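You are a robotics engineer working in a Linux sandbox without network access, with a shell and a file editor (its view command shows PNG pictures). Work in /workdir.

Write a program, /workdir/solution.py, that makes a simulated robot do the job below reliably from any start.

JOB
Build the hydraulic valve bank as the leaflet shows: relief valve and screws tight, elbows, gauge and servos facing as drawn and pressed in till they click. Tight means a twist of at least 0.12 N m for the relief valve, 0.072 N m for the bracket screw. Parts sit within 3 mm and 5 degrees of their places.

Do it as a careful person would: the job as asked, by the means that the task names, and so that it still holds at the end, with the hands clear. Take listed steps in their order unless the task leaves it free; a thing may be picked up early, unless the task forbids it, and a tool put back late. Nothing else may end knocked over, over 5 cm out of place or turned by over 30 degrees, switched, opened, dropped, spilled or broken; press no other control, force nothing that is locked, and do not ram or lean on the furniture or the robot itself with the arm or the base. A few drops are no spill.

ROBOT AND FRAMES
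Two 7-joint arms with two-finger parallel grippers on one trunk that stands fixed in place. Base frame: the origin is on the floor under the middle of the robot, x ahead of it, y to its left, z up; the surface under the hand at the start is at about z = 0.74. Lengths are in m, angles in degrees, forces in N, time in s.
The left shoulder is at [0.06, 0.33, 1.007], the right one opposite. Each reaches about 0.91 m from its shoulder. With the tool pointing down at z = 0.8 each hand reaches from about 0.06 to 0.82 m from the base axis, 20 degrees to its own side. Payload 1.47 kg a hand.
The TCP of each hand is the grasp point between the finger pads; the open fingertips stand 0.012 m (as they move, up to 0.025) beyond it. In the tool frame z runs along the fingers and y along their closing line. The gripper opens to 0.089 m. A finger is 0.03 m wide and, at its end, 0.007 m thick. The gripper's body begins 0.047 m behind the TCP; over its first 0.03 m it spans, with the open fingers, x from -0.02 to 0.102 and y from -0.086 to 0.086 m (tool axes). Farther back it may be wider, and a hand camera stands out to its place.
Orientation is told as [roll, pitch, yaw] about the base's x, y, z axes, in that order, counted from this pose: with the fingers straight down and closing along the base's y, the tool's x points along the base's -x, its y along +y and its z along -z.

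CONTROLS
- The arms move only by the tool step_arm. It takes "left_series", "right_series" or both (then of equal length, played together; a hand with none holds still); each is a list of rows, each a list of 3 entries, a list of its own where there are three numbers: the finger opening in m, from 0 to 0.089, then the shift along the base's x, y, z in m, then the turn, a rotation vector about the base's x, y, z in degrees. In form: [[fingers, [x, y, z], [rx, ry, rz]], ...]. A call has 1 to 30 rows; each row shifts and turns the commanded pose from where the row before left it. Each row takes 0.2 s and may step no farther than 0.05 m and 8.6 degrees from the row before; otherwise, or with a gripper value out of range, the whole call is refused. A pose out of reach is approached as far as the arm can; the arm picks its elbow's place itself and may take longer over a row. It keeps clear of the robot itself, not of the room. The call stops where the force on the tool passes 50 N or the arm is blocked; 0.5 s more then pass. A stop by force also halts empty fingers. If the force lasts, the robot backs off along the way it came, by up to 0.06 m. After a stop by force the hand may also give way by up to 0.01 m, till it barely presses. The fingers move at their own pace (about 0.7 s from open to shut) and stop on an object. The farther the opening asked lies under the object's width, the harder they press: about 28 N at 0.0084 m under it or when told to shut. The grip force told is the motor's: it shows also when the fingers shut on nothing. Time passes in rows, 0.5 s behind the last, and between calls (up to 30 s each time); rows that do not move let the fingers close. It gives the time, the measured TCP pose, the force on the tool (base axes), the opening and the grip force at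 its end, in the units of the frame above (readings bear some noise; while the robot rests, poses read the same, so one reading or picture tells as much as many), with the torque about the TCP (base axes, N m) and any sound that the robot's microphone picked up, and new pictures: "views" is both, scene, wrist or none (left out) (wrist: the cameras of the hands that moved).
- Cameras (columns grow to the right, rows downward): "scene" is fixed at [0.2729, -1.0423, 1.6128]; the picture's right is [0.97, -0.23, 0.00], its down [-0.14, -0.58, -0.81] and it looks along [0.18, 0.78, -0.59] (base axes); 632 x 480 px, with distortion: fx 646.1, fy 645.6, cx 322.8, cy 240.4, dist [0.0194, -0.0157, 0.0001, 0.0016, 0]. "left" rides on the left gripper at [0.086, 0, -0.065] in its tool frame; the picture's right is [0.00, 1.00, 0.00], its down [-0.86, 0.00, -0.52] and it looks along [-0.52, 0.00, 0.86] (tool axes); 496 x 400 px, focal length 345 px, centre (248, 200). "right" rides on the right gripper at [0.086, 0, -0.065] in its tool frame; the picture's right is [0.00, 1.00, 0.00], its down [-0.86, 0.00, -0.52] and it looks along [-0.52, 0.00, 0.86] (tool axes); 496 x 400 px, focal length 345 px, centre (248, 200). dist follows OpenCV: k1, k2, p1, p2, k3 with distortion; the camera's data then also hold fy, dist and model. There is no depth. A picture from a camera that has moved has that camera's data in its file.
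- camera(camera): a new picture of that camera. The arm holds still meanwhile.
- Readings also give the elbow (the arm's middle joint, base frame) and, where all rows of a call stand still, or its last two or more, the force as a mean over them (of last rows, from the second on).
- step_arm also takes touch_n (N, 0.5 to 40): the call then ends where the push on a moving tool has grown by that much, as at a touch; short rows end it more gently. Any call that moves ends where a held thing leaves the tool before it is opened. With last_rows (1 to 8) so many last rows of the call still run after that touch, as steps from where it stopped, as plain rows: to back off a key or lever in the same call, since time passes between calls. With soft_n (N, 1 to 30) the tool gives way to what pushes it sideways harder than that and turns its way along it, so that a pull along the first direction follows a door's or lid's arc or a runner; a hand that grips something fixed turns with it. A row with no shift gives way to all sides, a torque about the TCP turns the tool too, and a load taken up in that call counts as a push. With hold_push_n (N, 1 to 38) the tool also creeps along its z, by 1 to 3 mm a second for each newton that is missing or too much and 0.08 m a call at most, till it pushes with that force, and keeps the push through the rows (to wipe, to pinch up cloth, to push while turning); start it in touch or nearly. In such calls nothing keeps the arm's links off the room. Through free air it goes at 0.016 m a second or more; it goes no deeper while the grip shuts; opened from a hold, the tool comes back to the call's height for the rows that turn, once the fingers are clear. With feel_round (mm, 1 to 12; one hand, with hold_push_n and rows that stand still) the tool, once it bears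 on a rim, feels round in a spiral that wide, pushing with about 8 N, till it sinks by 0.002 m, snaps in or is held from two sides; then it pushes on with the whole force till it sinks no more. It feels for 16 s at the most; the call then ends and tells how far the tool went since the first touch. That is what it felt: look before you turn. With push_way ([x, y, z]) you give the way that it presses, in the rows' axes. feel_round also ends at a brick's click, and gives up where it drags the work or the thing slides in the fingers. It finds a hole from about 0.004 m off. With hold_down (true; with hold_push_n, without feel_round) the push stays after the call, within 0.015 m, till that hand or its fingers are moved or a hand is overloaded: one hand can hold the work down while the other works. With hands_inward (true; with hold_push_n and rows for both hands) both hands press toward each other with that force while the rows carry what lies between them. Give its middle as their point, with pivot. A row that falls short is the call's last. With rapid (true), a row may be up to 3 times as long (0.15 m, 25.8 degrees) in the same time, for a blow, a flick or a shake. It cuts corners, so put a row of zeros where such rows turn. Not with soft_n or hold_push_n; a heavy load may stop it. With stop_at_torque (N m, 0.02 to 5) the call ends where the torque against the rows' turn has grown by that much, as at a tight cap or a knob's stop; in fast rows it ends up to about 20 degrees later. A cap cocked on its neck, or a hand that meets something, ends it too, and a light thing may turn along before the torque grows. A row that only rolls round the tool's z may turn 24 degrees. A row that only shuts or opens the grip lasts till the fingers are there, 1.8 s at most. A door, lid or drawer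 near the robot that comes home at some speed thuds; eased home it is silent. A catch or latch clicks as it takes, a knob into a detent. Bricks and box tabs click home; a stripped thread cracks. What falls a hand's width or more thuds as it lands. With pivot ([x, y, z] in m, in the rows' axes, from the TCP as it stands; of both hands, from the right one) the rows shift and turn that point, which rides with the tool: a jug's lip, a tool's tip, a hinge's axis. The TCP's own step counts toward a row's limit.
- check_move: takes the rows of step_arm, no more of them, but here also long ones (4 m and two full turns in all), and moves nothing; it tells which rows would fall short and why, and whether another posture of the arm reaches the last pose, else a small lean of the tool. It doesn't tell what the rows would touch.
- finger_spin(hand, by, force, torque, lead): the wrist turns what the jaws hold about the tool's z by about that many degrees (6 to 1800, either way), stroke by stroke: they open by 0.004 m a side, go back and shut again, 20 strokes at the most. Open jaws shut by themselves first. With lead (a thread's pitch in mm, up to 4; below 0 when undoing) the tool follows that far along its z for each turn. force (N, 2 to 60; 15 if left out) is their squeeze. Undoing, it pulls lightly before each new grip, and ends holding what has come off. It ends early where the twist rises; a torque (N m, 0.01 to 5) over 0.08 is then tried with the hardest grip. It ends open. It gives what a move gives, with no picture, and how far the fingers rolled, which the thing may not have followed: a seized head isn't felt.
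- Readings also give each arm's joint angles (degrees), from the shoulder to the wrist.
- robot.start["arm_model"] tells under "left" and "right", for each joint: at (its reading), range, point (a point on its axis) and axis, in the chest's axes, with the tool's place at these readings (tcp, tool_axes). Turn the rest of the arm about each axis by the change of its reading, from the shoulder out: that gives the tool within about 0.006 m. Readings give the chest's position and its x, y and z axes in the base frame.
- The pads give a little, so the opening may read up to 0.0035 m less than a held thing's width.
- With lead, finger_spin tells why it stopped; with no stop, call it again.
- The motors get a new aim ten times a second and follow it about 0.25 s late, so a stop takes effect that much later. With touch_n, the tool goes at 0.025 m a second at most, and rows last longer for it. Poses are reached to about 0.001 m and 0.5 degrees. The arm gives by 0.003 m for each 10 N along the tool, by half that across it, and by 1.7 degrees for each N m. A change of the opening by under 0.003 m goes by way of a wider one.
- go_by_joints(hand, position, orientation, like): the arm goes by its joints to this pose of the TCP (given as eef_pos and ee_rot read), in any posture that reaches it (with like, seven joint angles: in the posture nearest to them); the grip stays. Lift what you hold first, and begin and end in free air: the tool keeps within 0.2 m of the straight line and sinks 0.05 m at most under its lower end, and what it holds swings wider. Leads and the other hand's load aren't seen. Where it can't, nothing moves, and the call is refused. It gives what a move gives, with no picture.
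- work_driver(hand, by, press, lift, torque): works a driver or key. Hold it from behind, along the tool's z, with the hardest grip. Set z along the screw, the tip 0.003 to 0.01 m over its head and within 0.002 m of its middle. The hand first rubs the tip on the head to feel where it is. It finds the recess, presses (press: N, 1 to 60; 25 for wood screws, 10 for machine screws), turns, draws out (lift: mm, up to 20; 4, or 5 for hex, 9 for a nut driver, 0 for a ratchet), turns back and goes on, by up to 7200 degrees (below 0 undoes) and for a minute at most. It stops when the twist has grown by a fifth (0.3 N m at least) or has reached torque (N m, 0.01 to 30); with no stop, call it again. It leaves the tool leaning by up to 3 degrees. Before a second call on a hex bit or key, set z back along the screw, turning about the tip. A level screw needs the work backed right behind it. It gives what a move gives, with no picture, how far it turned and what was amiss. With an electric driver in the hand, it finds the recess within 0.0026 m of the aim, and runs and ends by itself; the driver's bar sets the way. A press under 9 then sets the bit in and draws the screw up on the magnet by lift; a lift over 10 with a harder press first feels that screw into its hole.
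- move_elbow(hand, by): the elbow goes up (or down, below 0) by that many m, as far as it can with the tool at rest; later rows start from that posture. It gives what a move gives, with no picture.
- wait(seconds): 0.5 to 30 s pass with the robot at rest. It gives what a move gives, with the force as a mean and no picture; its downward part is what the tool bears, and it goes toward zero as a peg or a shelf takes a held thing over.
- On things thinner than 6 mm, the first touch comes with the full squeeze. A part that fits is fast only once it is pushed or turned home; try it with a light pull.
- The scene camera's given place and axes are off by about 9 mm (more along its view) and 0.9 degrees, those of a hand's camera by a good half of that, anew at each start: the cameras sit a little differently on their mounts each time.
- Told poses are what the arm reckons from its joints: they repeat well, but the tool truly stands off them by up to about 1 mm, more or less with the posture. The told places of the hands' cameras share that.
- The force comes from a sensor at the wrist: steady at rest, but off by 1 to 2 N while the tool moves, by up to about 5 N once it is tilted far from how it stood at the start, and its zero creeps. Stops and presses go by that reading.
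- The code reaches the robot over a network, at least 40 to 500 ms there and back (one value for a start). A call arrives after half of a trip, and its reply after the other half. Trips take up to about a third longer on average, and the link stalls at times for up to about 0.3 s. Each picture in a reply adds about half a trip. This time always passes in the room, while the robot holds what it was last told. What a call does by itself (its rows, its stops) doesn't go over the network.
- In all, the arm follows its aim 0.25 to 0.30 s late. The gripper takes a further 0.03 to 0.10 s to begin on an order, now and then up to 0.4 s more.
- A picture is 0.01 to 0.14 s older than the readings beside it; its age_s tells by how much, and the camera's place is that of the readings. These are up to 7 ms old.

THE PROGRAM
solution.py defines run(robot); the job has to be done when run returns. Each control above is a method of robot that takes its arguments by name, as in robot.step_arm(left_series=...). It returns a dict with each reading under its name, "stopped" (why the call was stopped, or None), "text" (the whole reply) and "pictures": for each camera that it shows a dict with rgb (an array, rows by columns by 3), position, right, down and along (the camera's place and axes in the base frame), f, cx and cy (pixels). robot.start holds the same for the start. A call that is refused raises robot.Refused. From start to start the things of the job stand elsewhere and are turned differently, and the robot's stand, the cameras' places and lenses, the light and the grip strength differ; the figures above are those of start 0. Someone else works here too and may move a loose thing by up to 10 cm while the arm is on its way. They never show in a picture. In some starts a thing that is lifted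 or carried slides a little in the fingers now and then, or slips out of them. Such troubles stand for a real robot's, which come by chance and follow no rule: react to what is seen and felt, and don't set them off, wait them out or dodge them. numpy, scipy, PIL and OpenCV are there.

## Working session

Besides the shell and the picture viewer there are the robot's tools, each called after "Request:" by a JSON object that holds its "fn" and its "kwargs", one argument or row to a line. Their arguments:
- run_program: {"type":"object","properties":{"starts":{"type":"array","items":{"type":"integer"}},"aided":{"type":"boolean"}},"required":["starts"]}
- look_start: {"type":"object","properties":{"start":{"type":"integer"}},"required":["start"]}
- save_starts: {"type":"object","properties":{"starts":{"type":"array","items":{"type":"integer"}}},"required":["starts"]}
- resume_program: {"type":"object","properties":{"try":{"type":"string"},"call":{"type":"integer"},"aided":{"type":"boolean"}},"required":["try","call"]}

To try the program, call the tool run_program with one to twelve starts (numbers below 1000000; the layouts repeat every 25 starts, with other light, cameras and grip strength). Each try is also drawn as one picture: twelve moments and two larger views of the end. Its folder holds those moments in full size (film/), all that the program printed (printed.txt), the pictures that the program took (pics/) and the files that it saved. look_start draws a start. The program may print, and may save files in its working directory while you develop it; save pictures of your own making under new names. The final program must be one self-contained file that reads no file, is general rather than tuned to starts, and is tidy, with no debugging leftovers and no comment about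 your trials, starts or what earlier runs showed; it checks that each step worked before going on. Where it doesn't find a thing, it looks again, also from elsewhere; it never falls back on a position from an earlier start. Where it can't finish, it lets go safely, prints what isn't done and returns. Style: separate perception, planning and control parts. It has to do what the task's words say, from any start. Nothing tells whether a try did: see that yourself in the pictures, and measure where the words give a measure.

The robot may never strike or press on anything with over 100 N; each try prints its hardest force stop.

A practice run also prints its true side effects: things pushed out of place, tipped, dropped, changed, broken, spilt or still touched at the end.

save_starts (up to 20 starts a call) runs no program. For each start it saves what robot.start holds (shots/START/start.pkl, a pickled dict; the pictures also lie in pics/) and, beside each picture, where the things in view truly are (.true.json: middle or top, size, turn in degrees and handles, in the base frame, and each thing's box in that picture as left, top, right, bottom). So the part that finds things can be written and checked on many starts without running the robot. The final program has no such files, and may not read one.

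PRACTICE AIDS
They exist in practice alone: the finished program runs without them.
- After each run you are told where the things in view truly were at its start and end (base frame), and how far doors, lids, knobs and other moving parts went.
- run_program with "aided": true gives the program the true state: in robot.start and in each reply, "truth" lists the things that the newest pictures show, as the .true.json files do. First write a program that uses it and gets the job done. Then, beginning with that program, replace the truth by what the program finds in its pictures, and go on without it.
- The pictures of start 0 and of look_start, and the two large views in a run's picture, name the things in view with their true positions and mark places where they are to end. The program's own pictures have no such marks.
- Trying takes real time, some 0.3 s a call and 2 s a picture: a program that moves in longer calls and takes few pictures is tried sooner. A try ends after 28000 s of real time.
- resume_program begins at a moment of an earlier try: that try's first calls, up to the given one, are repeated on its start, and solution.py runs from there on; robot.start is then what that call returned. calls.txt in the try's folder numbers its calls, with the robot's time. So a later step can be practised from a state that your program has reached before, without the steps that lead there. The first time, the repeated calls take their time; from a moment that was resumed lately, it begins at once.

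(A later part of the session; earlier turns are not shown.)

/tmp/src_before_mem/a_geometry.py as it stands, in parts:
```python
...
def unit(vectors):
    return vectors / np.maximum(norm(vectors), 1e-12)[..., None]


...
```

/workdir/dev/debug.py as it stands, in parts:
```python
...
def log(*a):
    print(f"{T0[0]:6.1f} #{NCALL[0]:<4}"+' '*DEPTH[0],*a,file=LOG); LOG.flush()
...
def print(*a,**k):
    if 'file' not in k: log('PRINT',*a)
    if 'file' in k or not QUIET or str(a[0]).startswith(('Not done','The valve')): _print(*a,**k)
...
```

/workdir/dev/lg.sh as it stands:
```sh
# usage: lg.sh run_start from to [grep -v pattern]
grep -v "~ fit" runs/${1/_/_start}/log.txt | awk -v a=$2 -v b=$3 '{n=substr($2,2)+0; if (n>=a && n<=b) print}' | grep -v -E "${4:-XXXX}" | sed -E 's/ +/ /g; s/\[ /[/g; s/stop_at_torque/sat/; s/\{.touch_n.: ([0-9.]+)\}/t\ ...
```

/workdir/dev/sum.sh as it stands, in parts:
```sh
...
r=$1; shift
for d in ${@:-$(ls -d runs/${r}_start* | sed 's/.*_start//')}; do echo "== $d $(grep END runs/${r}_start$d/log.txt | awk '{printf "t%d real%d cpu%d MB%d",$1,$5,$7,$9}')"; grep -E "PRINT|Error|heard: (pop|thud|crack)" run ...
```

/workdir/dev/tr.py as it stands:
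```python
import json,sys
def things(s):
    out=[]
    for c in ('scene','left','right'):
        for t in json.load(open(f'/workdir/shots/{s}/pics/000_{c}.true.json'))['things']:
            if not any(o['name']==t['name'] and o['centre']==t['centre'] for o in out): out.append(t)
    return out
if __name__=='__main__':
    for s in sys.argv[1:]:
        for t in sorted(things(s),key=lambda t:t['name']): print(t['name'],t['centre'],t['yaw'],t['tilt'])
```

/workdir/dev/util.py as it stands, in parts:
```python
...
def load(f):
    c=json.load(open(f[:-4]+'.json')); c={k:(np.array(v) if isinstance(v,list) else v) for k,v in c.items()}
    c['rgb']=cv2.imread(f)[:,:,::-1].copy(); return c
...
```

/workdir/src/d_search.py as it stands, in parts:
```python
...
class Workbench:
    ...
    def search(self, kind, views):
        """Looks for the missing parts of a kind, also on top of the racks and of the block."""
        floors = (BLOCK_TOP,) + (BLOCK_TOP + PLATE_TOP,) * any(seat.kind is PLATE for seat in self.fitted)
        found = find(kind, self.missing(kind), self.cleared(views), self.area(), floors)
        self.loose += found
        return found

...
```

View /workdir/runs/043_start6/film.png

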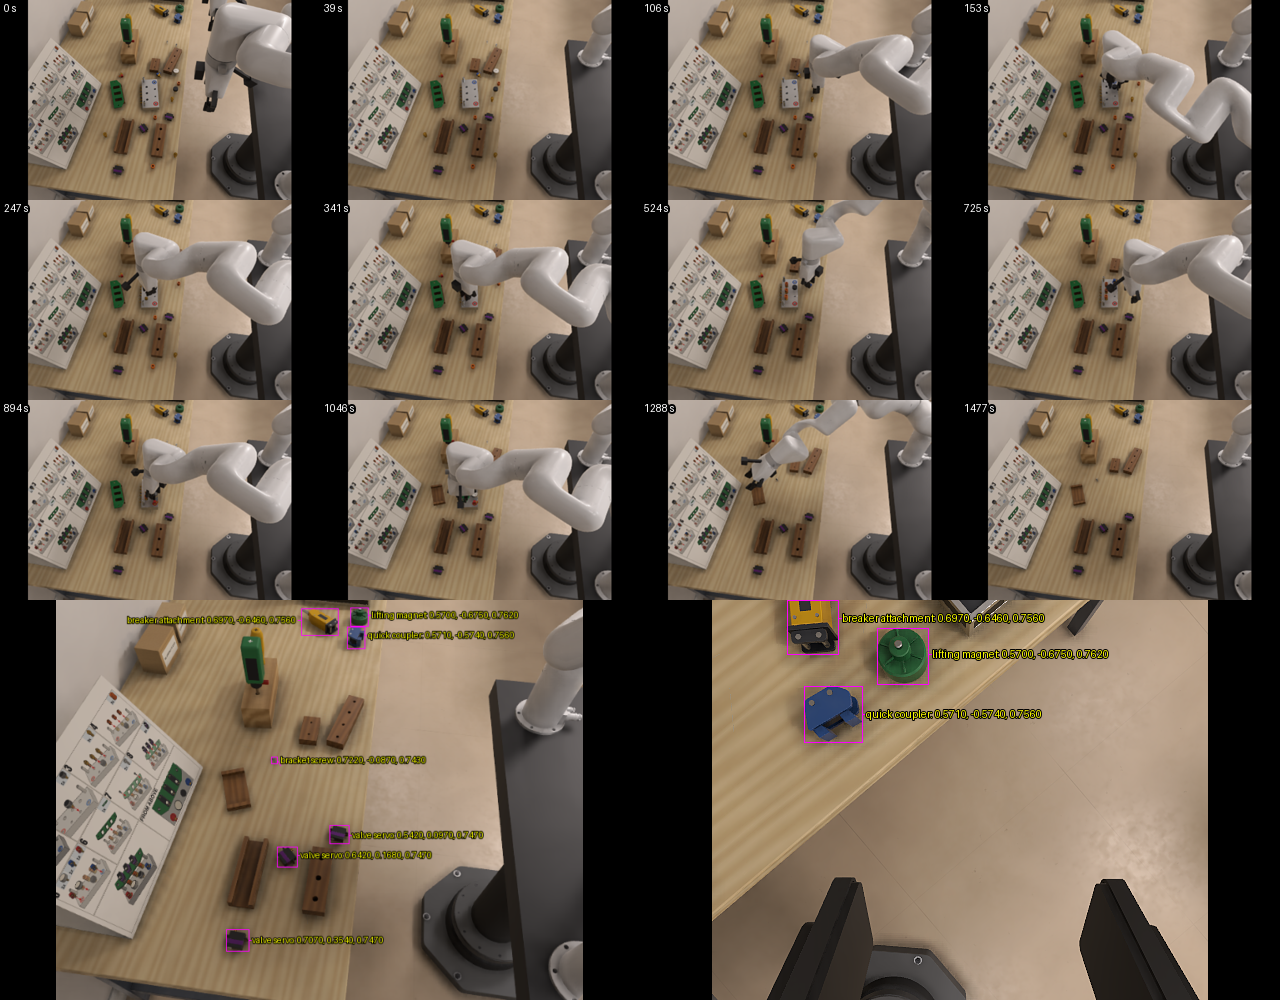

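```bash
cd /workdir; W=200 bash dev/lg.sh 043_6 715 742 "travel"; cat dev/show.py
```

```text
1180.4 #715 = search (bracket screw m0.71 [610.1 -372.2 751.9] yaw0.2 up[0 0 100] e[0.1 -1.2 -0.1] tyaw-100.0 tilt0) 
1180.4 #715 fetch bracket screw m0.71 [610.1 -372.2 751.9] yaw0.2 up[0 0 100] e[0.1 -1.2 -0.1] tyaw-100.0 tilt0 bracket screw 2
1180.4 #715 = grasp (right [610.1 -372.2 773.3] tilt0 q[-4 31 0 109 0 40 10], hold w9 slant0 [0. -0. 21.3]) [4s]
1180.4 #715 park
1192.1 #720 ~ follow 192 (v720) bracket screw m0.69 [612.4 -370.5 751.9] yaw0.2 up[0 0 100] e[2.4 0.5 -0.1] tyaw-100.0 tilt0
1192.1 #720 moved [2.3 1.7 -0.1] [0. 0. 0.]
1195.5 #721 . step t6 [612.4 -371.3 790.5] f [-0.1 0.1 0.1] tz-0.04 gap15.6 g0.1 j7 10.6 
1198.0 #722 . step t4 [612.5 -370.4 773.7] f [0.1 0.1 0.2] tz-0.03 gap15.6 g0.1 j7 10.7 
1200.8 #725 ~ follow 193 (v725) bracket screw m0.77 [612.8 -370.4 799.6] yaw0.2 up[0 0 100] e[2.8 0.6 2.6] tyaw-100.0 tilt0
1200.8 #725 moved [0.7 -0.1 2.4] [0.1 0.3 0. ]
1200.8 #725 HELD kept [0 0 100] e[2.1 0.7 0.2] tyaw-100.0 tilt0
1200.8 #725 = seating (120, 0.005) 
1200.8 #725 insert bracket screw 2 120 0.005
1206.1 #729 ~ follow 194 (v729) bracket screw m0.83 [684. -71. 845.7] yaw39.2 up[0 0 100] e[2. 2. 0.7] tyaw-61.0 tilt0
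1206.1 #729 moved [-0.1 0.1 0.5] [0.1 -0. 0. ]
1206.1 #729 HELD kept [0 0 100] e[2.1 1.9 0.2] tyaw-61.0 tilt0
1206.1 #729 ~ follow 195 (v729) valve block m0.90 [623.7 -11.5 760.9] yaw-80.8 up[0 0 100] e[-1.2 1.1] tyaw-81.0
1208.9 #730 . step t4 [684.7 -69.9 841.7] f [0. 0. 0.] tz-0.03 gap8.8 g25.2 j7 -1.3 
1208.9 #731 ~ follow 196 (v731) bracket screw m0.80 [684.5 -69.8 820.3] yaw39.2 up[0 0 100] e[1.5 1.2 0.3] tyaw-61.0 tilt0
1208.9 #731 moved [-0.1 0.1 0.4] [0.1 0. -0. ]
1208.9 #731 HELD kept [0 0 100] e[1.6 1.1 -0.1] tyaw-61.0 tilt0
1208.9 #731 ~ follow 197 (v731) valve block m0.87 [623.5 -11.9 760.8] yaw-80.6 up[1 -1 100] e[-1.4 0.7] tyaw-81.0
1210.8 #732 . step t4 [683.6 -68.7 835.1] f [0.1 -0.3 -0.2] tz-0.03 gap8.8 g25.5 j7 -1.2 
1210.8 #733 ~ follow 198 (v733) bracket screw m0.78 [683. -68.8 815.1] yaw39.2 up[0 0 100] e[1. 2.2 2.1] tyaw-61.0 tilt0
1210.8 #733 moved [-0.5 -0.1 1.8] [-0. 0.3 0. ]
1210.8 #733 HELD kept [0 0 100] e[1.5 2.3 0.3] tyaw-61.0 tilt0
1210.8 #733 ~ follow 199 (v733) valve block m0.89 [623.1 -11.5 760.6] yaw-80.6 up[1 0 100] e[-1.8 1.1] tyaw-81.0
1212.4 #734 . step t4 [683.9 -69.9 833. ] f [0. 0.3 0. ] tz-0.02 gap8.8 g25.1 j7 -1.3 
1213.3 #735 . step t4 [683.9 -69. 833.5] f [0.1 0. 0.1] tz-0.03 gap8.8 g25.2 j7 -1.3 
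1215.0 #736 . step t3 [683.7 -68.6 831. ] f [0.2 0.1 -0.1] tz-0.03 gap8.8 g25.3 j7 -1.3 stopped in row 5: TOUCH
1216.6 #737 . step t3 [683.9 -68.9 828.1] f [0.4 0.1 0.6] tz-0.03 gap8.8 g24.5 j7 -1.3 stopped in row 5: TOUCH
1219.2 #739 check bracket screw 2
1219.2 #740 ~ follow 200 (v740) valve block m0.89 [623.2 -11.2 760.6] yaw-81.1 up[0 0 100] e[-0.6 1.2] tyaw-81.0
1219.2 #740 ~ seated 201 (v740) bracket screw m0.69 [683.9 -70.7 797.1] yaw-82.0 up[0 0 100] e[-2.1 0.3 -7.9] tyaw-63.0 tilt30
1219.2 #740 off [1.2 0.6 -0.1]
1219.2 #740 = find_placed 0.9769 
1219.2 #740 fasten bracket screw 2 -200
1219.2 #740 = last_grip (right [683.9 -70.7 824.5] tilt0 q[23 50 0 66 0 63 -45], hold w9 slant0 [0. 0. 27.3], -200) 
1221.9 #742 ~ follow 202 (v742) valve block m0.92 [623.7 -11.5 761.4] yaw-81.1 up[0 0 100] e[-0.1 0.9] tyaw-81.0
1221.9 #742 ~ seated 203 (v742) bracket screw m0.45 [684.5 -70.6 798.2] yaw-82.4 up[0 0 100] e[-1.5 0.4 -6.8] tyaw-63.0 tilt30
1221.9 #742 off [0.7 1. 0.1]
1221.9 #742 = find_placed 1.238 
exec(open('dev/lab.py').read())
ims=[]; cls=True; size=240; cols=6
for a in sys.argv[1:]:
    if a=='-n': cls=False
    elif a.startswith('-s'): size=int(a[2:]); cols=1440//size
    elif '_' in a: R=Run(a.replace('_','_start'))
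    elif a[0]=='v': ims.append(cv2.resize(R.view(int(a[1:]),False).rgb.astype(np.uint8),(size,size)))
    else: ims+=R.show(int(a),cls,size)
montage(ims,cols,'tmp/a.png')
```

```bash
cd /workdir; cat src/d_search.py
```

```text
PLAN_CELL = 2 * MM
PLAN = np.moveaxis(np.mgrid[-0.1:1.1:PLAN_CELL, -0.9:0.8:PLAN_CELL], 0, -1)
FLAT = (3, 3, 0.4, 0.5, 0.5, 10)
LEANING = (4, 4, 4, 20, 20, 20)
LEAST_MERIT = 0.42
RACK_HEIGHT = 23 * MM
TALLEST = 0.23
STEP = 0.1 * MM


@dataclass(eq=False)
class Thing:
    kind: Kind
    pose: np.ndarray
    merit: float = 0.0    # how well the pictures bear the pose out, 1 at best,
    support: float = 0.0  # and that weighed by how much of them it explains
    sure: bool = False    # it has been seen from close by
    failures: int = 0

    @property
    def middle(self):
        return apply(self.pose, self.kind.shape.middle)


def plan_cells(points, cell=PLAN_CELL):
    """Where points are on the plan of the bench, as pixels of a map."""
    return ((points[..., :2] - PLAN[0, 0] + (PLAN_CELL - cell) / 2) / cell)[..., ::-1]


def on_plan(view, image, height):
    """An image (0 to 1) laid onto the plan at a height over the bench, and where the view reaches."""
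    steps = np.array([Y * PLAN_CELL, X * PLAN_CELL, np.r_[PLAN[0, 0], TABLE + height] - view.eye])
    lens = np.array([[view.focal, 0, view.centre[0]], [0, view.focal, view.centre[1]], [0, 0, 1]])
    across, down = ((np.arange(view.size[i]) - view.centre[i]) / view.focal * view.axes[2, i] for i in (0, 1))
    depth = (TABLE + height - view.eye[2]) / np.minimum(across + down[:, None] + view.axes[2, 2], -1e-3)
    reached = (depth > 0) & (depth < view.free)
    layers = np.dstack([image * reached, reached]).astype(np.float32)
    return cv2.warpPerspective(layers, lens @ (steps @ view.axes).T, PLAN.shape[1::-1], flags=cv2.WARP_INVERSE_MAP | cv2.INTER_LINEAR)


def votes(views, image_of, height):
    """For each cell of the plan, the mean of what the views show there at a height, and how many reach it."""
    total = sum(on_plan(view, image_of(view), height) for view in views)
    return total[..., 0] / np.maximum(total[..., 1], 1), total[..., 1]


def blurred(plan, radius):
    return cv2.GaussianBlur(plan, (0, 0), radius / PLAN_CELL)


def bench_outline(views):
    """The corners of the bench top, as cells of the plan."""
    yellow = votes(views, lambda view: view.shows(BENCH) & view.yellow[view.rows], 0)[0]
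    top = cv2.morphologyEx(np.uint8(blurred(yellow, 4 * MM) > 0.55), cv2.MORPH_OPEN, np.ones((9, 9)))
    _, patches, sizes, _ = cv2.connectedComponentsWithStats(top)
    return cv2.convexHull(cv2.findNonZero(np.uint8(patches == 1 + sizes[1:, cv2.CC_STAT_AREA].argmax())))[:, 0]


def filled(outline):
    return cv2.fillConvexPoly(np.zeros(PLAN.shape[:2], np.uint8), cv2.convexHull(np.int32(outline)), 1)


def furniture_heights(views, outline, unknown):
    """How high racks, the leaflet and other things stand over each cell. Small ones count as `unknown` high."""
    def footprint(colours, height):
        taken = votes(views, lambda view: view.shows(colours), height)[0]
        clear = votes(views, lambda view: view.shows(BENCH), height)[0]
        return cv2.morphologyEx(np.uint8(taken > 2.5 * clear + 0.05) & on_bench, cv2.MORPH_OPEN, np.ones((3, 3)))

    origin = plan_cells(np.zeros(3))
    on_bench = cv2.erode(filled(np.vstack([outline, origin + 4 * (outline - origin)])), np.ones((7, 7)))
    heights = np.float32(RACK_HEIGHT * (footprint([WOOD], 12 * MM) | footprint([WOOD], 20 * MM)))
    foreign = cv2.morphologyEx(footprint(range(BRASS, GREY), 6 * MM), cv2.MORPH_OPEN, np.ones((5, 5)))
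    for contour in cv2.findContours(foreign, cv2.RETR_EXTERNAL, cv2.CHAIN_APPROX_SIMPLE)[0]:
        corners = PLAN[tuple(cv2.approxPolyDP(cv2.convexHull(contour), 2, True)[:, 0, ::-1].T)]
        sides = np.roll(corners, -1, 0) - corners
        inward = unit(sides[:, ::-1] * [1, -1])
        front = np.argmax(norm(sides) * (inward * unit(corners)).sum(1))
        if norm(sides[front]) > 0.15:
            behind = filled(plan_cells(np.vstack([corners, corners + 0.3 * inward[front]])))
            heights = np.maximum(heights, behind * np.clip((PLAN - corners[front]) @ inward[front] * 2.2 + 0.015, 0, 0.33))
        else:
            heights = np.maximum(heights, filled(contour[:, 0]) * unknown)
    return np.float32(heights)


def resting(kind, ups, step, floor=0):
    """Poses of a thing that lies with these directions up, its mark over the origin."""
    turns = np.vstack([turn(Z, np.arange(0, 1 if kind.round and not any(up[:2]) else 360, step))
                       @ Rotation.align_vectors([Z], [unit(np.array(up, float))])[0].as_matrix() for up in ups])
    places = -turns @ np.multiply(kind.mark[:3], MM)
    places[:, 2] = TABLE + floor * MM - (turns[:, 2] @ kind.shape.corners.T).min(1)
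    return pose(turns, places)


def all_round(kind):
    """Directions all round a thing, some 30 degrees apart."""
    return [turn(Z, yaw) @ turn(Y, pitch) @ Z for pitch in range(0, 181, 30)
            for yaw in np.linspace(0, 360, 1 if kind.round else 1 + int(11 * np.sin(np.radians(pitch))), endpoint=False)]


def best_views(views, point, most=4):
    """The nearest views of a point; all by one camera, where that has two."""
    seeing = sorted((view for view in views if view.sees(point + 12 * MM * np.array([X, -X, Y, -Y])).sum() > 2),
                    key=lambda view: norm(view.eye - point))
    for view in seeing:
        same = [other for other in seeing if other.camera is view.camera]
        if len(same) > 1:
            return same[:most]
    return seeing[:most]


def weigh(kind, where, views, apart=True):
    """A thing at this pose, with its merit in the views. One that lies `apart` has bench round it."""
    shape = kind.shape
    score, area = np.sum([view.match(shape, where, grain=32) for view in views], 0)[:, 0]
    offsets, sharpness = np.hstack([view.edge_offsets(shape, where, 0)[2:] for view in views])
    if not (area and len(offsets)):
        return Thing(kind, where)
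    merit = 0.5 + 0.5 * score / (SUREST * (area + 0.03 * len(views) * (shape.radius / MM) ** 2))
    merit *= min(1, 0.25 + 0.5 * np.mean(sharpness * np.exp(-(offsets / 1.5) ** 2)))
    if apart:
        around = np.concatenate([view.surroundings(shape, where) for view in views] + [[BENCH]])
        own = np.isin(around, (DARK, PALE) if kind.colour == GREY else kind.colour)
        merit *= np.clip(0.5 + np.isin(around, (BENCH, WOOD, MIRROR)).mean(), 0, 1) * max(0, 1 - 2.5 * own.mean())
    return Thing(kind, where, merit, merit * max(score, 0) ** 0.5)


def fit_at(kind, spot, views, floors):
    """The pose that explains the views best, of a thing whose mark is near a spot."""
    def best(poses, rises, keep, play):
        across = np.linspace(-1, 1, 7) * np.clip(0.9 * kind.mark[3], 6, 18)
        shifts = np.array(list(itertools.product(across, across, rises))) * MM
        found = search(kind.shape, shifted(poses, spot * [1, 1, 0]), views, shifts, keep)
        return max((weigh(kind, refine(kind.shape, where, views, play), views) for where in found), key=support_of)

    step = np.clip(0.35 / kind.shape.radius, 5, 20)
    thing = max((best(np.vstack([resting(kind, [up], step, floor) for floor in floors]), (0,), 1 + 2 // len(kind.rests), FLAT)
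                 for up in kind.rests), key=support_of)
    if len(views) < 2 or len(kind.rests) < 2 or kind is SCREW or thing.merit < 0.15:
        return thing
    leaning = weigh(kind, refine(kind.shape, thing.pose, views, LEANING), views)
    if leaning.merit < 0.68:
        leaning = max(leaning, best(resting(kind, all_round(kind), 30), (0, 5, 10), 8, LEANING), key=support_of)
    if leaning.support < 1.06 * thing.support:
        return thing
    return weigh(kind, refine(kind.shape, settled(leaning), views, (3, 3, 0.3, 0.5, 0.5, 5), reaches=(4, 0, 0)), views)


def settled(thing):
    """The pose of a thing without the small leans and gaps that come from the fit alone."""
    ups = unit(np.array(thing.kind.rests, float)) @ (thing.pose[:3, :3] @ turn(Z, heading(thing.pose[2, :3]) * thing.kind.round)).T
    up = ups[ups[:, 2].argmax()]
    rotation = Rotation.align_vectors([Z], [up])[0].as_matrix() if angle_between(up, Z) < 14 else np.eye(3)
    where = pose(rotation, thing.middle - rotation @ thing.middle) @ thing.pose
    gap = apply(where, thing.kind.shape.corners)[:, 2].min() - TABLE
    return shifted(where, -gap * Z * (gap < 2.5 * MM))


def support_of(thing):
    return thing.support


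def find(kind, count, views, area, floors=()):
    """Up to so many things of a kind, the surest first. `area` weighs the plan's cells; what is found is painted out."""
    radius, found, fits = kind.mark[3] * MM, [], []
    height = apply(resting(kind, kind.rests[:1], 360, kind.floors[0])[0], np.multiply(kind.mark[:3], MM))[2] - TABLE
    share = votes(views, lambda view: view.chance(kind.colour), height)[0]
    strength = (blurred(share, 0.6 * radius) - 1.5 * blurred(share, radius + 12 * MM) * (kind is not PLATE)) * area
    peaks = (strength == cv2.dilate(strength, np.ones((7, 7)))) & (strength > 0.03)
    for spot in PLAN[peaks][np.argsort(-strength[peaks])][:count + 4]:
        spot = np.r_[spot, TABLE + height]
        near = [view for view in views if view.sees(spot)] if kind is STAND else best_views(views, spot)
        if near and all(norm(spot - other.middle) > 8 * MM for other in fits):
            fits.append(fit_at(kind, spot, near, kind.floors + floors))
            fits[-1].merit *= lookup(area, plan_cells(spot))
    for thing in sorted(fits, key=lambda fit: -fit.merit):
        if thing.merit > LEAST_MERIT and len(found) < count and all(norm(thing.middle - other.middle) > 9 * MM for other in found):
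            found.append(faced(thing, best_views(views, thing.middle)) or thing)
            for view in views:
                view.paint_out(kind.shape, thing.pose)
    return found


def follow(thing, views, play, reach=(6, 6), axes=np.eye(3)):
    """A thing found again near where it was, within `reach` mm along the first two of `axes`."""
    shifts = np.array(list(itertools.product(*np.outer(reach, np.linspace(-MM, MM, 9)), [0]))) @ axes.T
    starts = [thing.pose] + search(thing.kind.shape, [thing.pose], views, shifts, 1)
    fits = [weigh(thing.kind, refine(thing.kind.shape, where, views, play, axes), views, apart=False) for where in starts]
    found = fits[1] if fits[1].merit > fits[0].merit + 0.02 else fits[0]
    if thing.kind.round:
        found.pose[:3, :3] = pointed(thing.pose[:3, :3], found.pose[:3, 2])
    return found


def faced(thing, views):
    """A thing turned about its axis as its small marks show: the gauge's needle, or the servo's shaft and dot."""
    if thing.kind is SERVO and thing.pose[2, 2] > 0.9:
        return read_dot(thing, views)
    if thing.kind is SERVO:
        return replace(thing, pose=max(thing.pose @ pose(turn(Z, [0, 180])), key=lambda where: sum(
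            view.match(SERVO_MARKS, where, grain=50)[0][0] for view in views)))
    return read_dial(thing, views) if thing.kind is GAUGE else thing


def read_dot(servo, views):
    """An upright servo facing as the dot on its top shows, or None where no view has that face."""
    ring = turn(Z, np.arange(0, 360, 30)) @ X
    poses = servo.pose @ pose(turn(Z, [0, 180]))
    spots = apply(poses, (SERVO_DOT + np.vstack([1.5 * ring, 6 * ring])) * MM)
    greys = [sample(view.rgb.mean(2), view.project(spots)[0]) for view in views if view.sees(spots).all()]
    if not greys:
        return None
    inside, around = np.median(np.reshape(greys, (-1, 2, 2, len(ring))), -1).T
    return replace(servo, pose=poses[abs(inside - around).sum(1).argmax()])


def read_dial(gauge, views):
    """The gauge with its pose turned about its axis as the needle shows, or None where no view has the dial."""
    def darkness(points):
        return -sample(grey, view.project(apply(gauge.pose, (points + 19.1 * Z) * MM))[0])

    angles = np.arange(0, 360, 1.0)
    ring = turn(Z, angles) @ X
    seeing = [view for view in views if angle_between(view.eye - gauge.middle, gauge.pose[:3, 2]) < 62
              and view.sees(apply(gauge.pose, (10 * ring + 19.1 * Z) * MM)).all()]
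    if not seeing:
        return None
    view = min(seeing, key=lambda other: norm(other.eye - gauge.middle))
    grey, patch = view.rgb.mean(2), np.mgrid[-4:4:0.05, -4:4:0.05, 0:1].reshape(3, 160, 160).T
    hub = patch.reshape(-1, 3)[cv2.GaussianBlur(darkness(patch), (0, 0), 12).argmax()]
    dark = darkness(hub + ring[:, None] * np.linspace(4, 10, 13)[:, None])
    dark = np.sort(dark - np.median(dark), 1)[:, :11].mean(1)
    weight = np.clip(dark - 0.4 * dark.max(), 0, None) * (abs(wrap(angles - angles[dark.argmax()])) < 15)
    return Thing(GAUGE, gauge.pose @ pose(turn(Z, heading(weight @ ring) - NEEDLE)), gauge.merit, gauge.support)


def find_held(part, view):
    """The pose of a part between the fingers, in the tool's frame: as it was, unless it has plainly slid down or tipped."""
    closing = view.tool[:3, 1]
    side = unit(np.cross(closing, Z))
    axes = np.transpose([side, np.cross(closing, side), closing])
    before = weigh(part.kind, view.tool @ part.pose, [view], apart=False)
    found = follow(before, [view], (0.2, 0.7, 0.25, 0.7, 0.7, 1), (1, 8), axes)
    moved = norm(apply(found.pose, part.kind.shape.corners) - apply(before.pose, part.kind.shape.corners)).max()
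    return inverse(view.tool) @ found.pose if moved > 2.5 * MM and found.merit > max(LEAST_MERIT, before.merit + 0.1) else part.pose


def find_seated(kind, seat_pose, views):
    """A part standing in its seat, at whatever height and turn."""
    def best(heights, rise):
        start, = search(kind.shape, seat_pose @ pose(turn(Z, turns)), views, np.outer(heights, Z * MM), 1)
        fits = [refine(kind.shape, start, views, (0.5, 0.5, rise, 0.3, 0.3, 6), reaches=reaches) for reaches in ((0, 0, 0), (4, 4, 0, 0))]
        return max((weigh(kind, where, views, apart=False) for where in fits), key=lambda fit: fit.merit)

    turns = np.zeros(1) if kind.round else np.arange(0, 360, 180 if kind in (SERVO, PLATE) else 10)
    home, raised = best([0], 0.5), best(np.arange(1.5, 9, 1.5), 2)
    return raised if raised.merit > home.merit + 0.04 else home


class Workbench:
    """What is known of the bench: its furniture, the loose parts, and the block with what is fitted to it."""

    def __init__(self):
        self.outline = self.stand = self.block = None
        self.furniture = np.full(PLAN.shape[:2], TALLEST, np.float32)
        self.loose = []
        self.fitted = []

    def missing(self, kind):
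        wanted = sum(seat.kind is kind and seat not in self.fitted for seat in SEATS)
        return wanted - sum(thing.kind is kind for thing in self.loose)

    def seat_pose(self, seat):
        return pose(pointed(self.block.pose[:3, :3]), apply(self.block.pose, np.multiply(seat.place, MM)))

    def fit(self, seat):
        """Notes that a seat is finished. Its part belongs to the block from now on."""
        self.fitted.append(seat)
        part = [solid.moved(pose(position=np.multiply(seat.place, MM))) for solid in seat.kind.shape.solids]
        self.block.kind = replace(BLOCK, shape=Shape(self.block.kind.shape.solids + part))

    def area(self):
        """How likely each cell is to hold a part."""
        area = np.float32(cv2.dilate(filled(self.outline), np.ones((7, 7))))
        if self.block:
            area *= np.clip(1.9 - 2 * norm(PLAN - self.block.middle[:2]), 0.5, 1)
        return area

    def cleared(self, views, spared=None):
        """Copies of the views in which the known things hide what is behind them and count for nothing."""
        views = [view.behind(self.stand.kind.shape, self.stand.pose) if self.stand else view for view in views]
        views = [view.copy() for view in views]
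        for thing, view in itertools.product([self.block] + self.loose, views):
            if thing and thing is not spared:
                view.paint_out(thing.kind.shape, thing.pose)
        return views

    def before_block(self, views):
        """The views without what is behind the block or sunk into it."""
        return [view.behind(self.block.kind.shape, shifted(self.block.pose, -MM * Z)) for view in views]

    def survey(self, views):
        """Takes in the whole bench anew."""
        kind = self.block.kind if self.block else BLOCK
        self.outline, self.loose, self.block, self.stand = bench_outline(views), [], None, None
        self.block, = find(kind, 1, self.cleared(views), self.area()) or [None]
        self.stand, = find(STAND, 1, self.cleared(views), self.area()) or [None]
        views = self.cleared(views)
        for kind in PARTS:
            self.loose += find(kind, self.missing(kind), views, self.area()) if self.missing(kind) else []
        for thing in filter(None, self.loose + [self.block]):
            standing = thing.pose[2, 2] > 0.995 and apply(thing.pose, thing.kind.shape.corners)[:, 2].min() < TABLE + 1.5 * MM
            thing.sure = thing is self.block or (thing.kind in (SPOOL, COUPLING, RELIEF) and standing)
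        self.furniture = furniture_heights(views, self.outline, 0.06 if self.stand else TALLEST)
        for plate in (thing for thing in self.loose if thing.kind is PLATE):
            hollow = filled(plan_cells(apply(plate.pose, box((-41, 41), (-42, 42), (0, 1), WOOD).corners))) > 0
            self.furniture[hollow & (abs(self.furniture - RACK_HEIGHT) < MM)] = 5 * MM

    def search(self, kind, views):
        """Looks for the missing parts of a kind, also on top of the racks and of the block."""
        floors = (BLOCK_TOP,) + (BLOCK_TOP + PLATE_TOP,) * any(seat.kind is PLATE for seat in self.fitted)
        found = find(kind, self.missing(kind), self.cleared(views), self.area(), floors)
        self.loose += found
        return found

    def follow_block(self, views):
        """Finds the block again near where it was, and tells whether it is there."""
        level = pose(turn(Z, heading(self.block.pose[:3, 0])), np.r_[self.block.pose[:2, 3], TABLE + BLOCK_TOP * MM])
        found = follow(Thing(self.block.kind, level), views, (3, 3, 1.5, 0.7, 0.7, 3), (8, 8))
        self.block.sure = found.merit > 0.55
        if self.block.sure:
            self.block.pose = found.pose
        return self.block.sure

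    def find_block(self, views):
        """Looks for the block after it has moved, and tells whether it is found."""
        for found in find(self.block.kind, 1, self.cleared(views, self.block), self.area()):
            self.block.pose, self.block.sure = found.pose, True
        return self.block.sure

    def heights(self, spared=None):
        """How many steps high all is that stands on the bench, on a plan with cells of 1 mm."""
        heights = cv2.resize(np.uint16(self.furniture / STEP), None, fx=2, fy=2, interpolation=cv2.INTER_NEAREST)
        things = [thing for thing in [self.block, self.stand] + self.loose if thing and thing is not spared]
        solids = [apply(thing.pose, solid.corners) for thing in things for solid in thing.kind.shape.solids]
        tops = np.zeros_like(heights)
        for corners in sorted(solids, key=lambda points: points[:, 2].max()):
            top = (corners[:, 2].max() - TABLE) / STEP
            cv2.fillConvexPoly(tops, cv2.convexHull(np.int32(plan_cells(corners, MM) * 16)), top, shift=4)
        return np.maximum(heights, tops)
```

```bash
cd /workdir; cat > dev/heldstat.py <<'EOF'
# error of held parts in the tool frame, against what the first look after the pick says
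exec(open('dev/lab.py').read())
import re
NAMES={'servo':'valve servo','gauge':'pressure gauge','spool':'valve spool','coupling':'shaft coupling'}
rows={}
for d in sorted(glob.glob('runs/04[0-9]_start*')+glob.glob('runs/03[5-9]_start*')):
    if not os.path.exists(d+'/log.pkl'): continue
    D=pickle.load(open(d+'/log.pkl','rb')); raw={v['n']:v for v in D['views']}
    L=open(d+'/log.txt').read().split('\n'); first=False
    for i,l in enumerate(L):
        if '= grasp' in l: first=True; slant=re.search(r'tilt(\d+)',l)
        if 'HELD' in l and first:
            first=False
            n=int(re.search(r'#(\d+)',l).group(1)); e=re.search(r' e\[([^\]]*)\]',l); mv=re.search(r'moved \[([^\]]*)\]',L[i-1]); kind=re.search(r'\) ([a-z ]+) m',L[i-2])
            if not(e and mv and kind and slant and n in raw): continue
            e=np.array(e.group(1).split(),float); mv=np.array(mv.group(1).split(),float); T=raw[n]['tool']
            side=unit(np.cross(T[:3,1],Z)); side*=np.sign(side@T[:3,0]) if abs(side@T[:3,0])>.2 else 1
            rows.setdefault(kind.group(1),[]).append((d[5:],n,int(slant.group(1)),e@side,e@T[:3,1],e[2],mv@side,mv[2],'SLID' in l))
pickle.dump(rows,open('tmp/held.pkl','wb'))
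for k,r in rows.items():
    a=np.array([x[2:] for x in r],float); ok=(a[:,-1]==0)&(abs(a[:,1:4]).max(1)<6)
    a=a[ok]; print(k,len(a),'across mean/sd',a[:,1].mean().round(2),a[:,1].std().round(2),'close',a[:,2].std().round(2),'z',a[:,3].mean().round(2),a[:,3].std().round(2),'mvz',a[:,5].mean().round(2),a[:,5].std().round(2),'corr',np.corrcoef(a[:,1],a[:,5])[0,1].round(2))
for x in sorted(rows['bracket screw'],key=lambda x:x[3]): print(x[0],x[1],x[2],np.round(x[3:8],1),x[8])
EOF
python dev/heldstat.py | awk 'NR<=20 || NR%3==0'; python dev/show.py 043_6 192 193 198 201 203 v740; grep -n "SCREW\b" src/b_models.py; grep -n -A6 "^SCREW" src/b_models.py; grep -n -A12 "^PLATE" src/b_models.py
```

```text
relief valve 22 across mean/sd 0.93 0.69 close 0.43 z -0.2 0.51 mvz -0.31 0.64 corr 0.29
spool 71 across mean/sd 0.41 1.13 close 0.74 z -0.35 0.65 mvz -0.26 0.73 corr 0.18
blue elbow 60 across mean/sd 0.61 0.97 close 0.49 z -0.22 0.72 mvz -0.78 1.49 corr -0.31
red elbow 33 across mean/sd 0.62 0.95 close 0.61 z -0.47 1.3 mvz -0.38 1.74 corr -0.22
gauge 18 across mean/sd 0.64 1.13 close 0.35 z -0.35 0.49 mvz -0.57 1.9 corr -0.63
servo plate 23 across mean/sd 0.15 0.69 close 0.55 z 1.87 0.72 mvz -0.26 0.63 corr 0.06
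bracket screw 22 across mean/sd 0.31 1.01 close 0.66 z -0.2 0.54 mvz -0.09 1.94 corr 0.19
servo 77 across mean/sd 0.24 0.96 close 0.55 z -0.04 0.78 mvz -0.05 0.76 corr -0.13
043_start3 850 0 [-328.   274.7   -1.1   -0.1    0.6] False
041_start11 698 0 [-167.3   10.3   -0.9    0.1   -0.4] False
041_start24 915 0 [-159.6 -126.2   -0.7    0.     0.4] False
043_start13 624 0 [-125.3  233.1   44.7   -0.1    0. ] False
042_start23 121 0 [ -56.8 -212.4   45.2   -0.1    0.4] False
043_start6 604 10 [-51.7 -18.1  45.3  -0.1   0.6] False
035_start23 552 0 [ -38.5 -216.4   45.     0.     0.1] False
041_start23 563 0 [ -18.2 -218.8   44.6    0.    -0.5] False
043_start3 671 10 [-1.6 -0.1  0.7 -0.   0.2] False
035_start23 1078 0 [-1.6 -0.6 -0.   0.1 -0.7] False
041_start23 818 0 [-1.4  0.1 -0.7  0.  -0.4] False
042_start17 109 0 [-0.6 -0.2  0.   0.  -0.1] False
043_start10 456 20 [-0.4 -0.3  0.3 -1.  -3.9] False
042_start15 100 0 [-0.2  0.3 -3.3 -0.2 -2.6] True
041_start15 746 0 [ 0.1  0.1 -0.2  0.1 -0.5] False
043_start12 495 0 [ 0.6  0.3 -0.7  0.  -0.4] False
043_start13 828 0 [ 1.  -0.2 -0.7  0.  -0.3] False
043_start2 515 0 [ 1.5  0.1 -0.6  0.  -0.2] False
043_start6 725 0 [ 1.9 -1.2  0.2  0.7  2.4] False
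043_start16 704 10 [129.3 123.8  -0.7   0.   -0.2] False
043_start9 504 0 [258.   47.6  44.5   0.   -0.8] False
043_start10 605 0 [377.9 -50.9  -1.2   0.4  -1.7] False
162:SCREW = Kind("bracket screw", Shape([rod(2.4, (-12, 0), GREY), rod(4.5, (0, 4), GREY)]),
165:PARTS = (PLATE, SERVO, RED_ELBOW, BLUE_ELBOW, COUPLING, RELIEF, GAUGE, SPOOL, SCREW)
186:    *[Seat(f"bracket screw {n + 1}", SCREW, (x, y, PLATE_TOP)) for n, (x, y) in enumerate(POSTS)],
162:SCREW = Kind("bracket screw", Shape([rod(2.4, (-12, 0), GREY), rod(4.5, (0, 4), GREY)]),
163-             GREY, (0, 0, 1, 4), ((0, 0, 1), (0, 0, -1), (12, 0, 2.1)), round=True)
164-
165-PARTS = (PLATE, SERVO, RED_ELBOW, BLUE_ELBOW, COUPLING, RELIEF, GAUGE, SPOOL, SCREW)
166-NEEDLE = -138.6
167-
168-
127:PLATE = Kind("servo plate", Shape([
128-    box((-44.4, 44.4), (-23.6, -16.4), (0, 4), GREEN), box((-44.4, 44.4), (15.6, 23.6), (0, 4), GREEN),
129-    box((-27.6, -8.2), (-23.6, 23.6), (0, 4), GREEN), box((8.2, 27.6), (-23.6, 23.6), (0, 4), GREEN),
130-    Solid([(44.4, -23.6), (52, -23.6), (77.5, -8.8), (77.5, 23.6), (44.4, 23.6)], (0, 4), GREEN),
131-    Solid([(-44.4, 23.6), (-77.5, 23.6), (-77.5, -8.8), (-52, -23.6), (-44.4, -23.6)], (0, 4), GREEN),
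132-    *[rod(3.2, (4, 4.1), MIRROR, (x, 4.1)) for x, _ in POSTS]]),
133-    GREEN, (0, 3, 4, 40), floors=(14, 4))
134-
135-SERVO = Kind("servo", Shape([
136-    box((-7.25, 7.25), (-14.6, 14.6), (-8.2, 21), DARK), box((-7.25, 7.25), (-21, 21), (0, 2.1), DARK),
137-    box((-7.4, 7.4), (-14.75, 14.75), (6.8, 14.8), PURPLE),
138-    rod(2.7, (-14, -8.2), BRASS, (0, -7.1)), rod(4.2, (21, 21.2), PALE, (0, -7.1))]),
139-    PURPLE, (0, 0, 10.8, 10), ((1, 0, 0), (-1, 0, 0), (0, 0, -1)))
--
181:PLATE_TOP = 36.8
182-SEATS = (
183-    Seat("relief valve", RELIEF, (21, 0, 0)), *row(SPOOL, 38, 0), *row(COUPLING, 38, 10.5),
184-    Seat("blue elbow", BLUE_ELBOW, (61, 0, 0)), Seat("red elbow", RED_ELBOW, (-61, 0, 0)), Seat("gauge", GAUGE, (-21, 0, 0)),
185-    Seat("servo plate", PLATE, (0, 45.8, PLATE_TOP - 4)),
186-    *[Seat(f"bracket screw {n + 1}", SCREW, (x, y, PLATE_TOP)) for n, (x, y) in enumerate(POSTS)],
187-    *row(SERVO, 45.2, PLATE_TOP))
188-
189-CAMERA_PLACE = np.array([0.086, 0, -0.065])
190-CAMERA_PITCH = 31.13
191-CAMERA_AXES = turn(Y, -CAMERA_PITCH) @ turn(Z, 90)
192-FINGER_HALF_WIDTH = 15.7
193-
```

View /workdir/tmp/a.png

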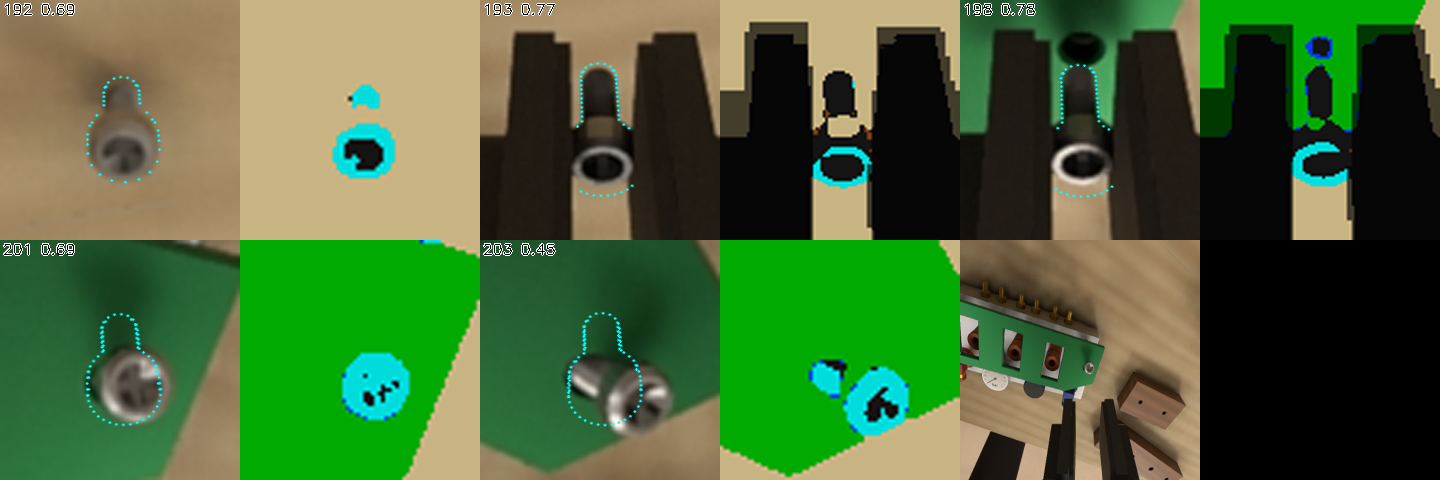

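```bash
cd /workdir; for d in runs/04[0-3]_start* runs/03[5-9]_start*; do [ -f $d/log.txt ] && awk -v d=${d:5} '/insert bracket screw/{on=1; rise=$NF; n=0} on&&/touch_n.: 3/{n++; z=$0} on&&/~ follow.*bracket screw/{hz=$0} /check bracket screw/&&on{on=0; split(z,a,/[][]/); split(a[2],b," "); printf "\n%s %s rise%s n%d z%s %s |", d,$2,rise,n,b[3],(z~/TOUCH/?"T":"-")} /~ seated.*bracket screw/{match($0,/m0\.[0-9]+/); m=substr($0,RSTART,RLENGTH); match($0,/ e\[[^]]*\]/); e=substr($0,RSTART+3,RLENGTH-4); split(e,ee," "); match($0,/tilt[0-9]+/); printf " %s/%s/%s", m, ee[3], substr($0,RSTART+4,RLENGTH-4)}' $d/log.txt; done | cut -c1-150
```

```text
 m0.68/-0.5/0 m0.65/-0.5/0
041_start11 #588 rise0.005 n1 z825.2 T | m0.74/-0.9/0 m0.77/-1.4/0 m0.69/-0.9/0
041_start11 #711 rise0.005 n1 z824.7 T | m0.74/3.7/0 m0.74/3.3/0 m0.66/-1.2/0
041_start15 #617 rise0.005 n1 z824.5 T | m0.71/-2.2/0 m0.67/-2.6/0 m0.63/-1.1/0 m0.64/-1.5/0 m0.63/-1.7/0
041_start15 #757 rise0.005 n1 z824.9 T | m0.71/3.3/0 m0.72/3.8/0 m0.68/-0.9/0
041_start23 #574 rise0.005 n1 z827.4 T | m0.75/49.3/0 m0.73/46.4/0 m0.66/45./0 m0.68/44.4/0 m0.65/44./0 m0.66/45.7/0 m0.64/46.5/0
041_start23 #829 rise0.005 n1 z824.4 - | m0.72/-1.7/0 m0.71/-2.1/0 m0.67/-3.5/0
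041_start24 #607 rise0.005 n1 z823.5 T | m0.76/-0.1/0 m0.75/-2.1/0 m0.66/-1.2/0 m0.65/-1.2/0 m0.64/-1.6/0 m0.67/-1.2/0 m0.67/-1.4/0 m0.65/-1.1/0 m0.66
041_start24 #926 rise0.005 n1 z824.2 - | m0.73/4.1/0 m0.72/4./0 m0.64/0.3/0
041_start4 #540 rise0.005 n1 z824.1 T | m0.71/48.6/0 m0.70/48.9/0 m0.64/45.6/0 m0.67/45.2/0 m0.66/45.2/0 m0.65/45.6/0 m0.64/45.8/0 m0.64/45.4/0 m0.64/
041_start4 #743 rise0.005 n1 z824.4 T | m0.67/-2.4/0 m0.73/-2.9/0 m0.64/-0.7/0
042_start15 #111 rise0.005 n1 z824.1 T | m0.72/-4.9/0 m0.69/-2.3/0 m0.63/-1.6/0
042_start17 #120 rise0.005 n1 z824.5 T | m0.73/-4.6/0 m0.70/-5.2/0 m0.66/-1.1/0
042_start2 #116 rise0.005 n1 z826.5 T | m0.73/-2.7/0 m0.70/-2.3/0 m0.67/-1.6/0
042_start23 #132 rise0.005 n1 z826.8 T | m0.74/48.7/0 m0.75/49.5/0 m0.67/45.1/0
042_start4 #108 rise0.005 n1 z824. T | m0.76/-1.8/0 m0.71/-1.6/0 m0.66/-1.5/0
042_start5 #111 rise0.005 n1 z825.3 T | m0.72/-2.2/0 m0.77/-1.8/0 m0.63/-0.8/0
043_start10 #467 rise0.008 n1 z826.9 T | m0.73/-2.7/0 m0.67/-5.4/0 m0.66/-1.9/0
043_start10 #618 rise0.005 n1 z824.7 T | m0.75/3.6/0 m0.80/3.6/0 m0.74/-0.3/0
043_start12 #506 rise0.005 n1 z823.8 T | m0.79/-1.9/0 m0.74/-5./0 m0.65/-0.6/0
043_start12 #679 rise0.005 n1 z823.9 T | m0.74/0.7/0 m0.74/0.5/0 m0.73/0.2/0
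043_start13 #638 rise0.005 n1 z824.9 T | m0.72/49.3/0 m0.78/49.4/0 m0.64/45.7/0
043_start13 #839 rise0.005 n1 z827.5 T | m0.82/-0.7/0 m0.84/-0.5/0 m0.73/1./0
043_start14 #538 rise0.005 n1 z824.7 T | m0.74/48.8/0 m0.73/49.3/0 m0.67/45.3/0
043_start14 #665 rise0.005 n1 z824.2 T | m0.73/-1.9/0 m0.73/-2./0 m0.65/-1.3/0
043_start16 #550 rise0.005 n1 z824.2 T | m0.69/-1.9/0 m0.72/-2./0 m0.66/-1./0
043_start16 #715 rise0.008 n1 z826.5 - | m0.76/3.8/0 m0.68/4.5/0 m0.64/0.1/0
043_start2 #526 rise0.005 n1 z824.5 T | m0.72/-2.5/0 m0.70/-2.7/0 m0.67/-1.5/0
043_start2 #656 rise0.005 n1 z826. T | m0.73/1.9/0 m0.70/1.7/0 m0.65/-1.8/0
043_start3 #683 rise0.008 n2 z827.7 T | m0.69/-1.4/0 m0.69/-4.8/0 m0.65/-1.4/0
043_start3 #861 rise0.005 n1 z824.9 T | m0.74/0.5/0 m0.73/0.6/0 m0.68/-0.7/0
043_start5 #764 rise0.005 n1 z827.8 T | m0.70/-1.5/0 m0.75/-1.9/0 m0.65/-0.6/0
043_start5 #990 rise0.008 n1 z821.4 - | m0.80/3.9/0 m0.82/3.7/0 m0.72/0./0
043_start6 #615 rise0.008 n1 z826.2 T | m0.69/49.1/0 m0.75/-1./0 m0.70/-1.7/0
043_start6 #739 rise0.005 n2 z828.1 T | m0.69/-7.9/30 m0.45/-6.8/30
043_start9 #516 rise0.0065 n1 z826.3 T | m0.79/43.9/0 m0.86/42.6/0 m0.66/44.2/0
043_start9 #658 rise0.005 n1 z826.6 T | m0.77/-2.9/0 m0.75/-2.5/0 m0.65/-1.7/0
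035_start23 #564 rise0.005 n1 z827.1 T | m0.74/45.9/0 m0.74/48.6/0 m0.69/43.9/0 m0.67/44.6/0 m0.68/44.6/0 m0.67/44.6/0 m0.66/44.5/0 m0.69/44.6/0 m0.67
035_start23 #1089 rise0.005 n1 z824.3 T | m0.71/-0.8/0 m0.70/-0.7/0 m0.66/-1./0 m0.65/-0.1/0 m0.67/-0.2/0 m0.65/0.3/0 m0.66/-0.4/0 m0.66/-0./0 m0.66/0
035_start7 #513 rise0.0065 n1 z825.7 T | m0.70/-1.6/0 m0.76/-1.6/0 m0.72/-3./0 m0.70/-3.3/0 m0.68/-1.3/0 m0.67/-1.4/0 m0.66/-0.6/0
035_start7 #702 rise0.005 n1 z823.9 - | m0.76/3.6/0 m0.73/3.7/0 m0.68/0.1/0 m0.68/-0.5/0 m0.66/-0.6/0 m0.68/-0.5/0 m0.66/-0.4/0 m0.68/-0.5/0 m0.67/-0.
```

```bash
cd /workdir; for s in 10 12 5 14 2 3 9 13 16; do echo "== $s"; grep -E "STROKE|fasten (br|rel)" runs/043_start$s/log.txt | sed -E 's/ +/ /g' | awk '/fasten/{printf "\n%s %s: ",$4,$6; next} /fast True/{n++; next} {if(n)printf "%dx ",n; n=0} /fast False/{printf "S "; next} /start/{printf "[%s%s%s] ",$5,$6,$7; next} {printf "%s%s%s%s%s ", $4*1000,substr($5,1,1),$6,substr($7,3),$8}'; echo; done | cut -c1-420
```

```text
== 10

relief -200: [(37,0.771,-91.0)] 5x S 80T(54,767,-97.0) 160T(48,767,-97.0) 
bracket 1: [(-58,0.799,-97.0)] 6x S 43F(0,796,-97.0) 3x S 43T(-74,794,-97.0) 85F(-80,794,-97.0) 78F(-83,794,-97.0) 72T(-83,794,-97.0) 
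bracket 2: [None] 1x S 43FNone 1x S 43TNone 85FNone 78TNone 
== 12

relief -200: [(41,0.771,-91.0)] 5x S 80T(63,767,-93.0) 160T(53,767,-93.0) 
bracket 1: [(-1,0.799,-92.0)] S 43F(-158,799,-93.0) 1x S 43F(-120,798,-93.0) 2x S 43F(44,797,-93.0) 4x S 43F(111,795,-93.0) S 43T(-18,794,-93.0) 85F(-23,794,-93.0) 78T(-24,794,-93.0) 
bracket 2: [None] 1x S 43TNone 85FNone 78FNone 72FNone 65TNone 
== 5

relief -200: [(-158,0.771,-86.0)] 5x S 80T(-145,767,-90.0) 160T(-149,767,-91.0) 
bracket 1: [(-99,0.799,-90.0)] S 43F(109,799,-90.0) 1x S 43F(108,798,-90.0) 1x S 43F(31,797,-92.0) S 43F(-130,797,-91.0) S 43F(10,796,-91.0) 2x S 43F(150,795,-91.0) 1x S 43T(-114,794,-91.0) 85F(-122,794,-91.0) 78F(-126,794,-91.0) 72T(-126,794,-91.0) 
bracket 2: [None] 3x S 43TNone 85FNone 78FNone 72TNone 
== 14

relief -200: [(-172,0.771,53.0)] 5x S 80T(-162,767,48.0) 160T(-165,767,48.0) 
bracket 1: [None] 5x S 43FNone 4x S 43TNone 85TNone 
bracket 2: [(-18,0.799,48.0)] 5x S 43T(-157,797,47.0) 85F(115,796,47.0) 78F(28,796,46.0) 72F(-57,796,46.0) 65F(-144,796,47.0) 58F(128,796,46.0) 52F(40,795,47.0) 45F(-48,795,46.0) 1x S 43T(-36,794,46.0) 85T(-39,794,46.0) 
== 2

relief -200: [(-108,0.771,-112.0)] 5x S 80T(-99,767,-116.0) 160T(-99,767,-116.0) 
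bracket 1: [(2,0.799,-116.0)] 10x S 43T(-12,794,-117.0) 85F(-17,794,-116.0) 78T(-19,794,-116.0) 
bracket 2: [None] 10x S 43TNone 85TNone 
== 3

relief -200: [(-131,0.771,-89.0)] 5x S 80T(-116,767,-99.0) 160T(-119,767,-99.0) 
bracket 1: [(79,0.799,-99.0)] 2x S 43F(169,798,-99.0) 2x S 43F(24,797,-99.0) 2x S 43F(156,795,-99.0) 2x S 43T(66,794,-100.0) 85F(59,794,-99.0) 78F(56,794,-99.0) 72T(55,794,-99.0) 
bracket 2: [None] 1x S 43FNone 1x S 43FNone S 43FNone 5x S 43TNone 85FNone 78FNone 72TNone 
== 9

relief -200: [(-16,0.771,-88.0)] 5x S 80T(-11,767,-106.0) 160T(-19,767,-106.0) 
bracket 1: [None] 7x S 43FNone 4x S 43TNone 85TNone 
bracket 2: [(-92,0.799,-105.0)] 10x S 43T(-112,794,-105.0) 85T(-115,794,-105.0) 
== 13

relief -200: [(0,0.771,-87.0)] 5x S 80T(18,767,-99.0) 160T(9,767,-99.0) 
bracket 1: [None] 5x S 43FNone 3x S 43FNone S 43TNone 85FNone 78FNone 72TNone 
bracket 2: [(-57,0.799,-98.0)] 10x S 43T(-73,794,-98.0) 85F(-76,794,-98.0) 78T(-78,794,-98.0) 
== 16

relief -200: [(-49,0.771,-93.0)] 5x S 80T(-31,767,-95.0) 160T(-38,767,-95.0) 
bracket 1: [(36,0.799,-94.0)] 3x S 43F(-110,797,-94.0) S 43F(33,797,-93.0) 5x S 43T(18,794,-94.0) 85F(14,794,-94.0) 78F(11,794,-94.0) 72F(9,794,-94.0) 65T(9,794,-94.0) 
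bracket 2: [None] 10x S 43FNone S 43TNone 85FNone 78TNone 
```

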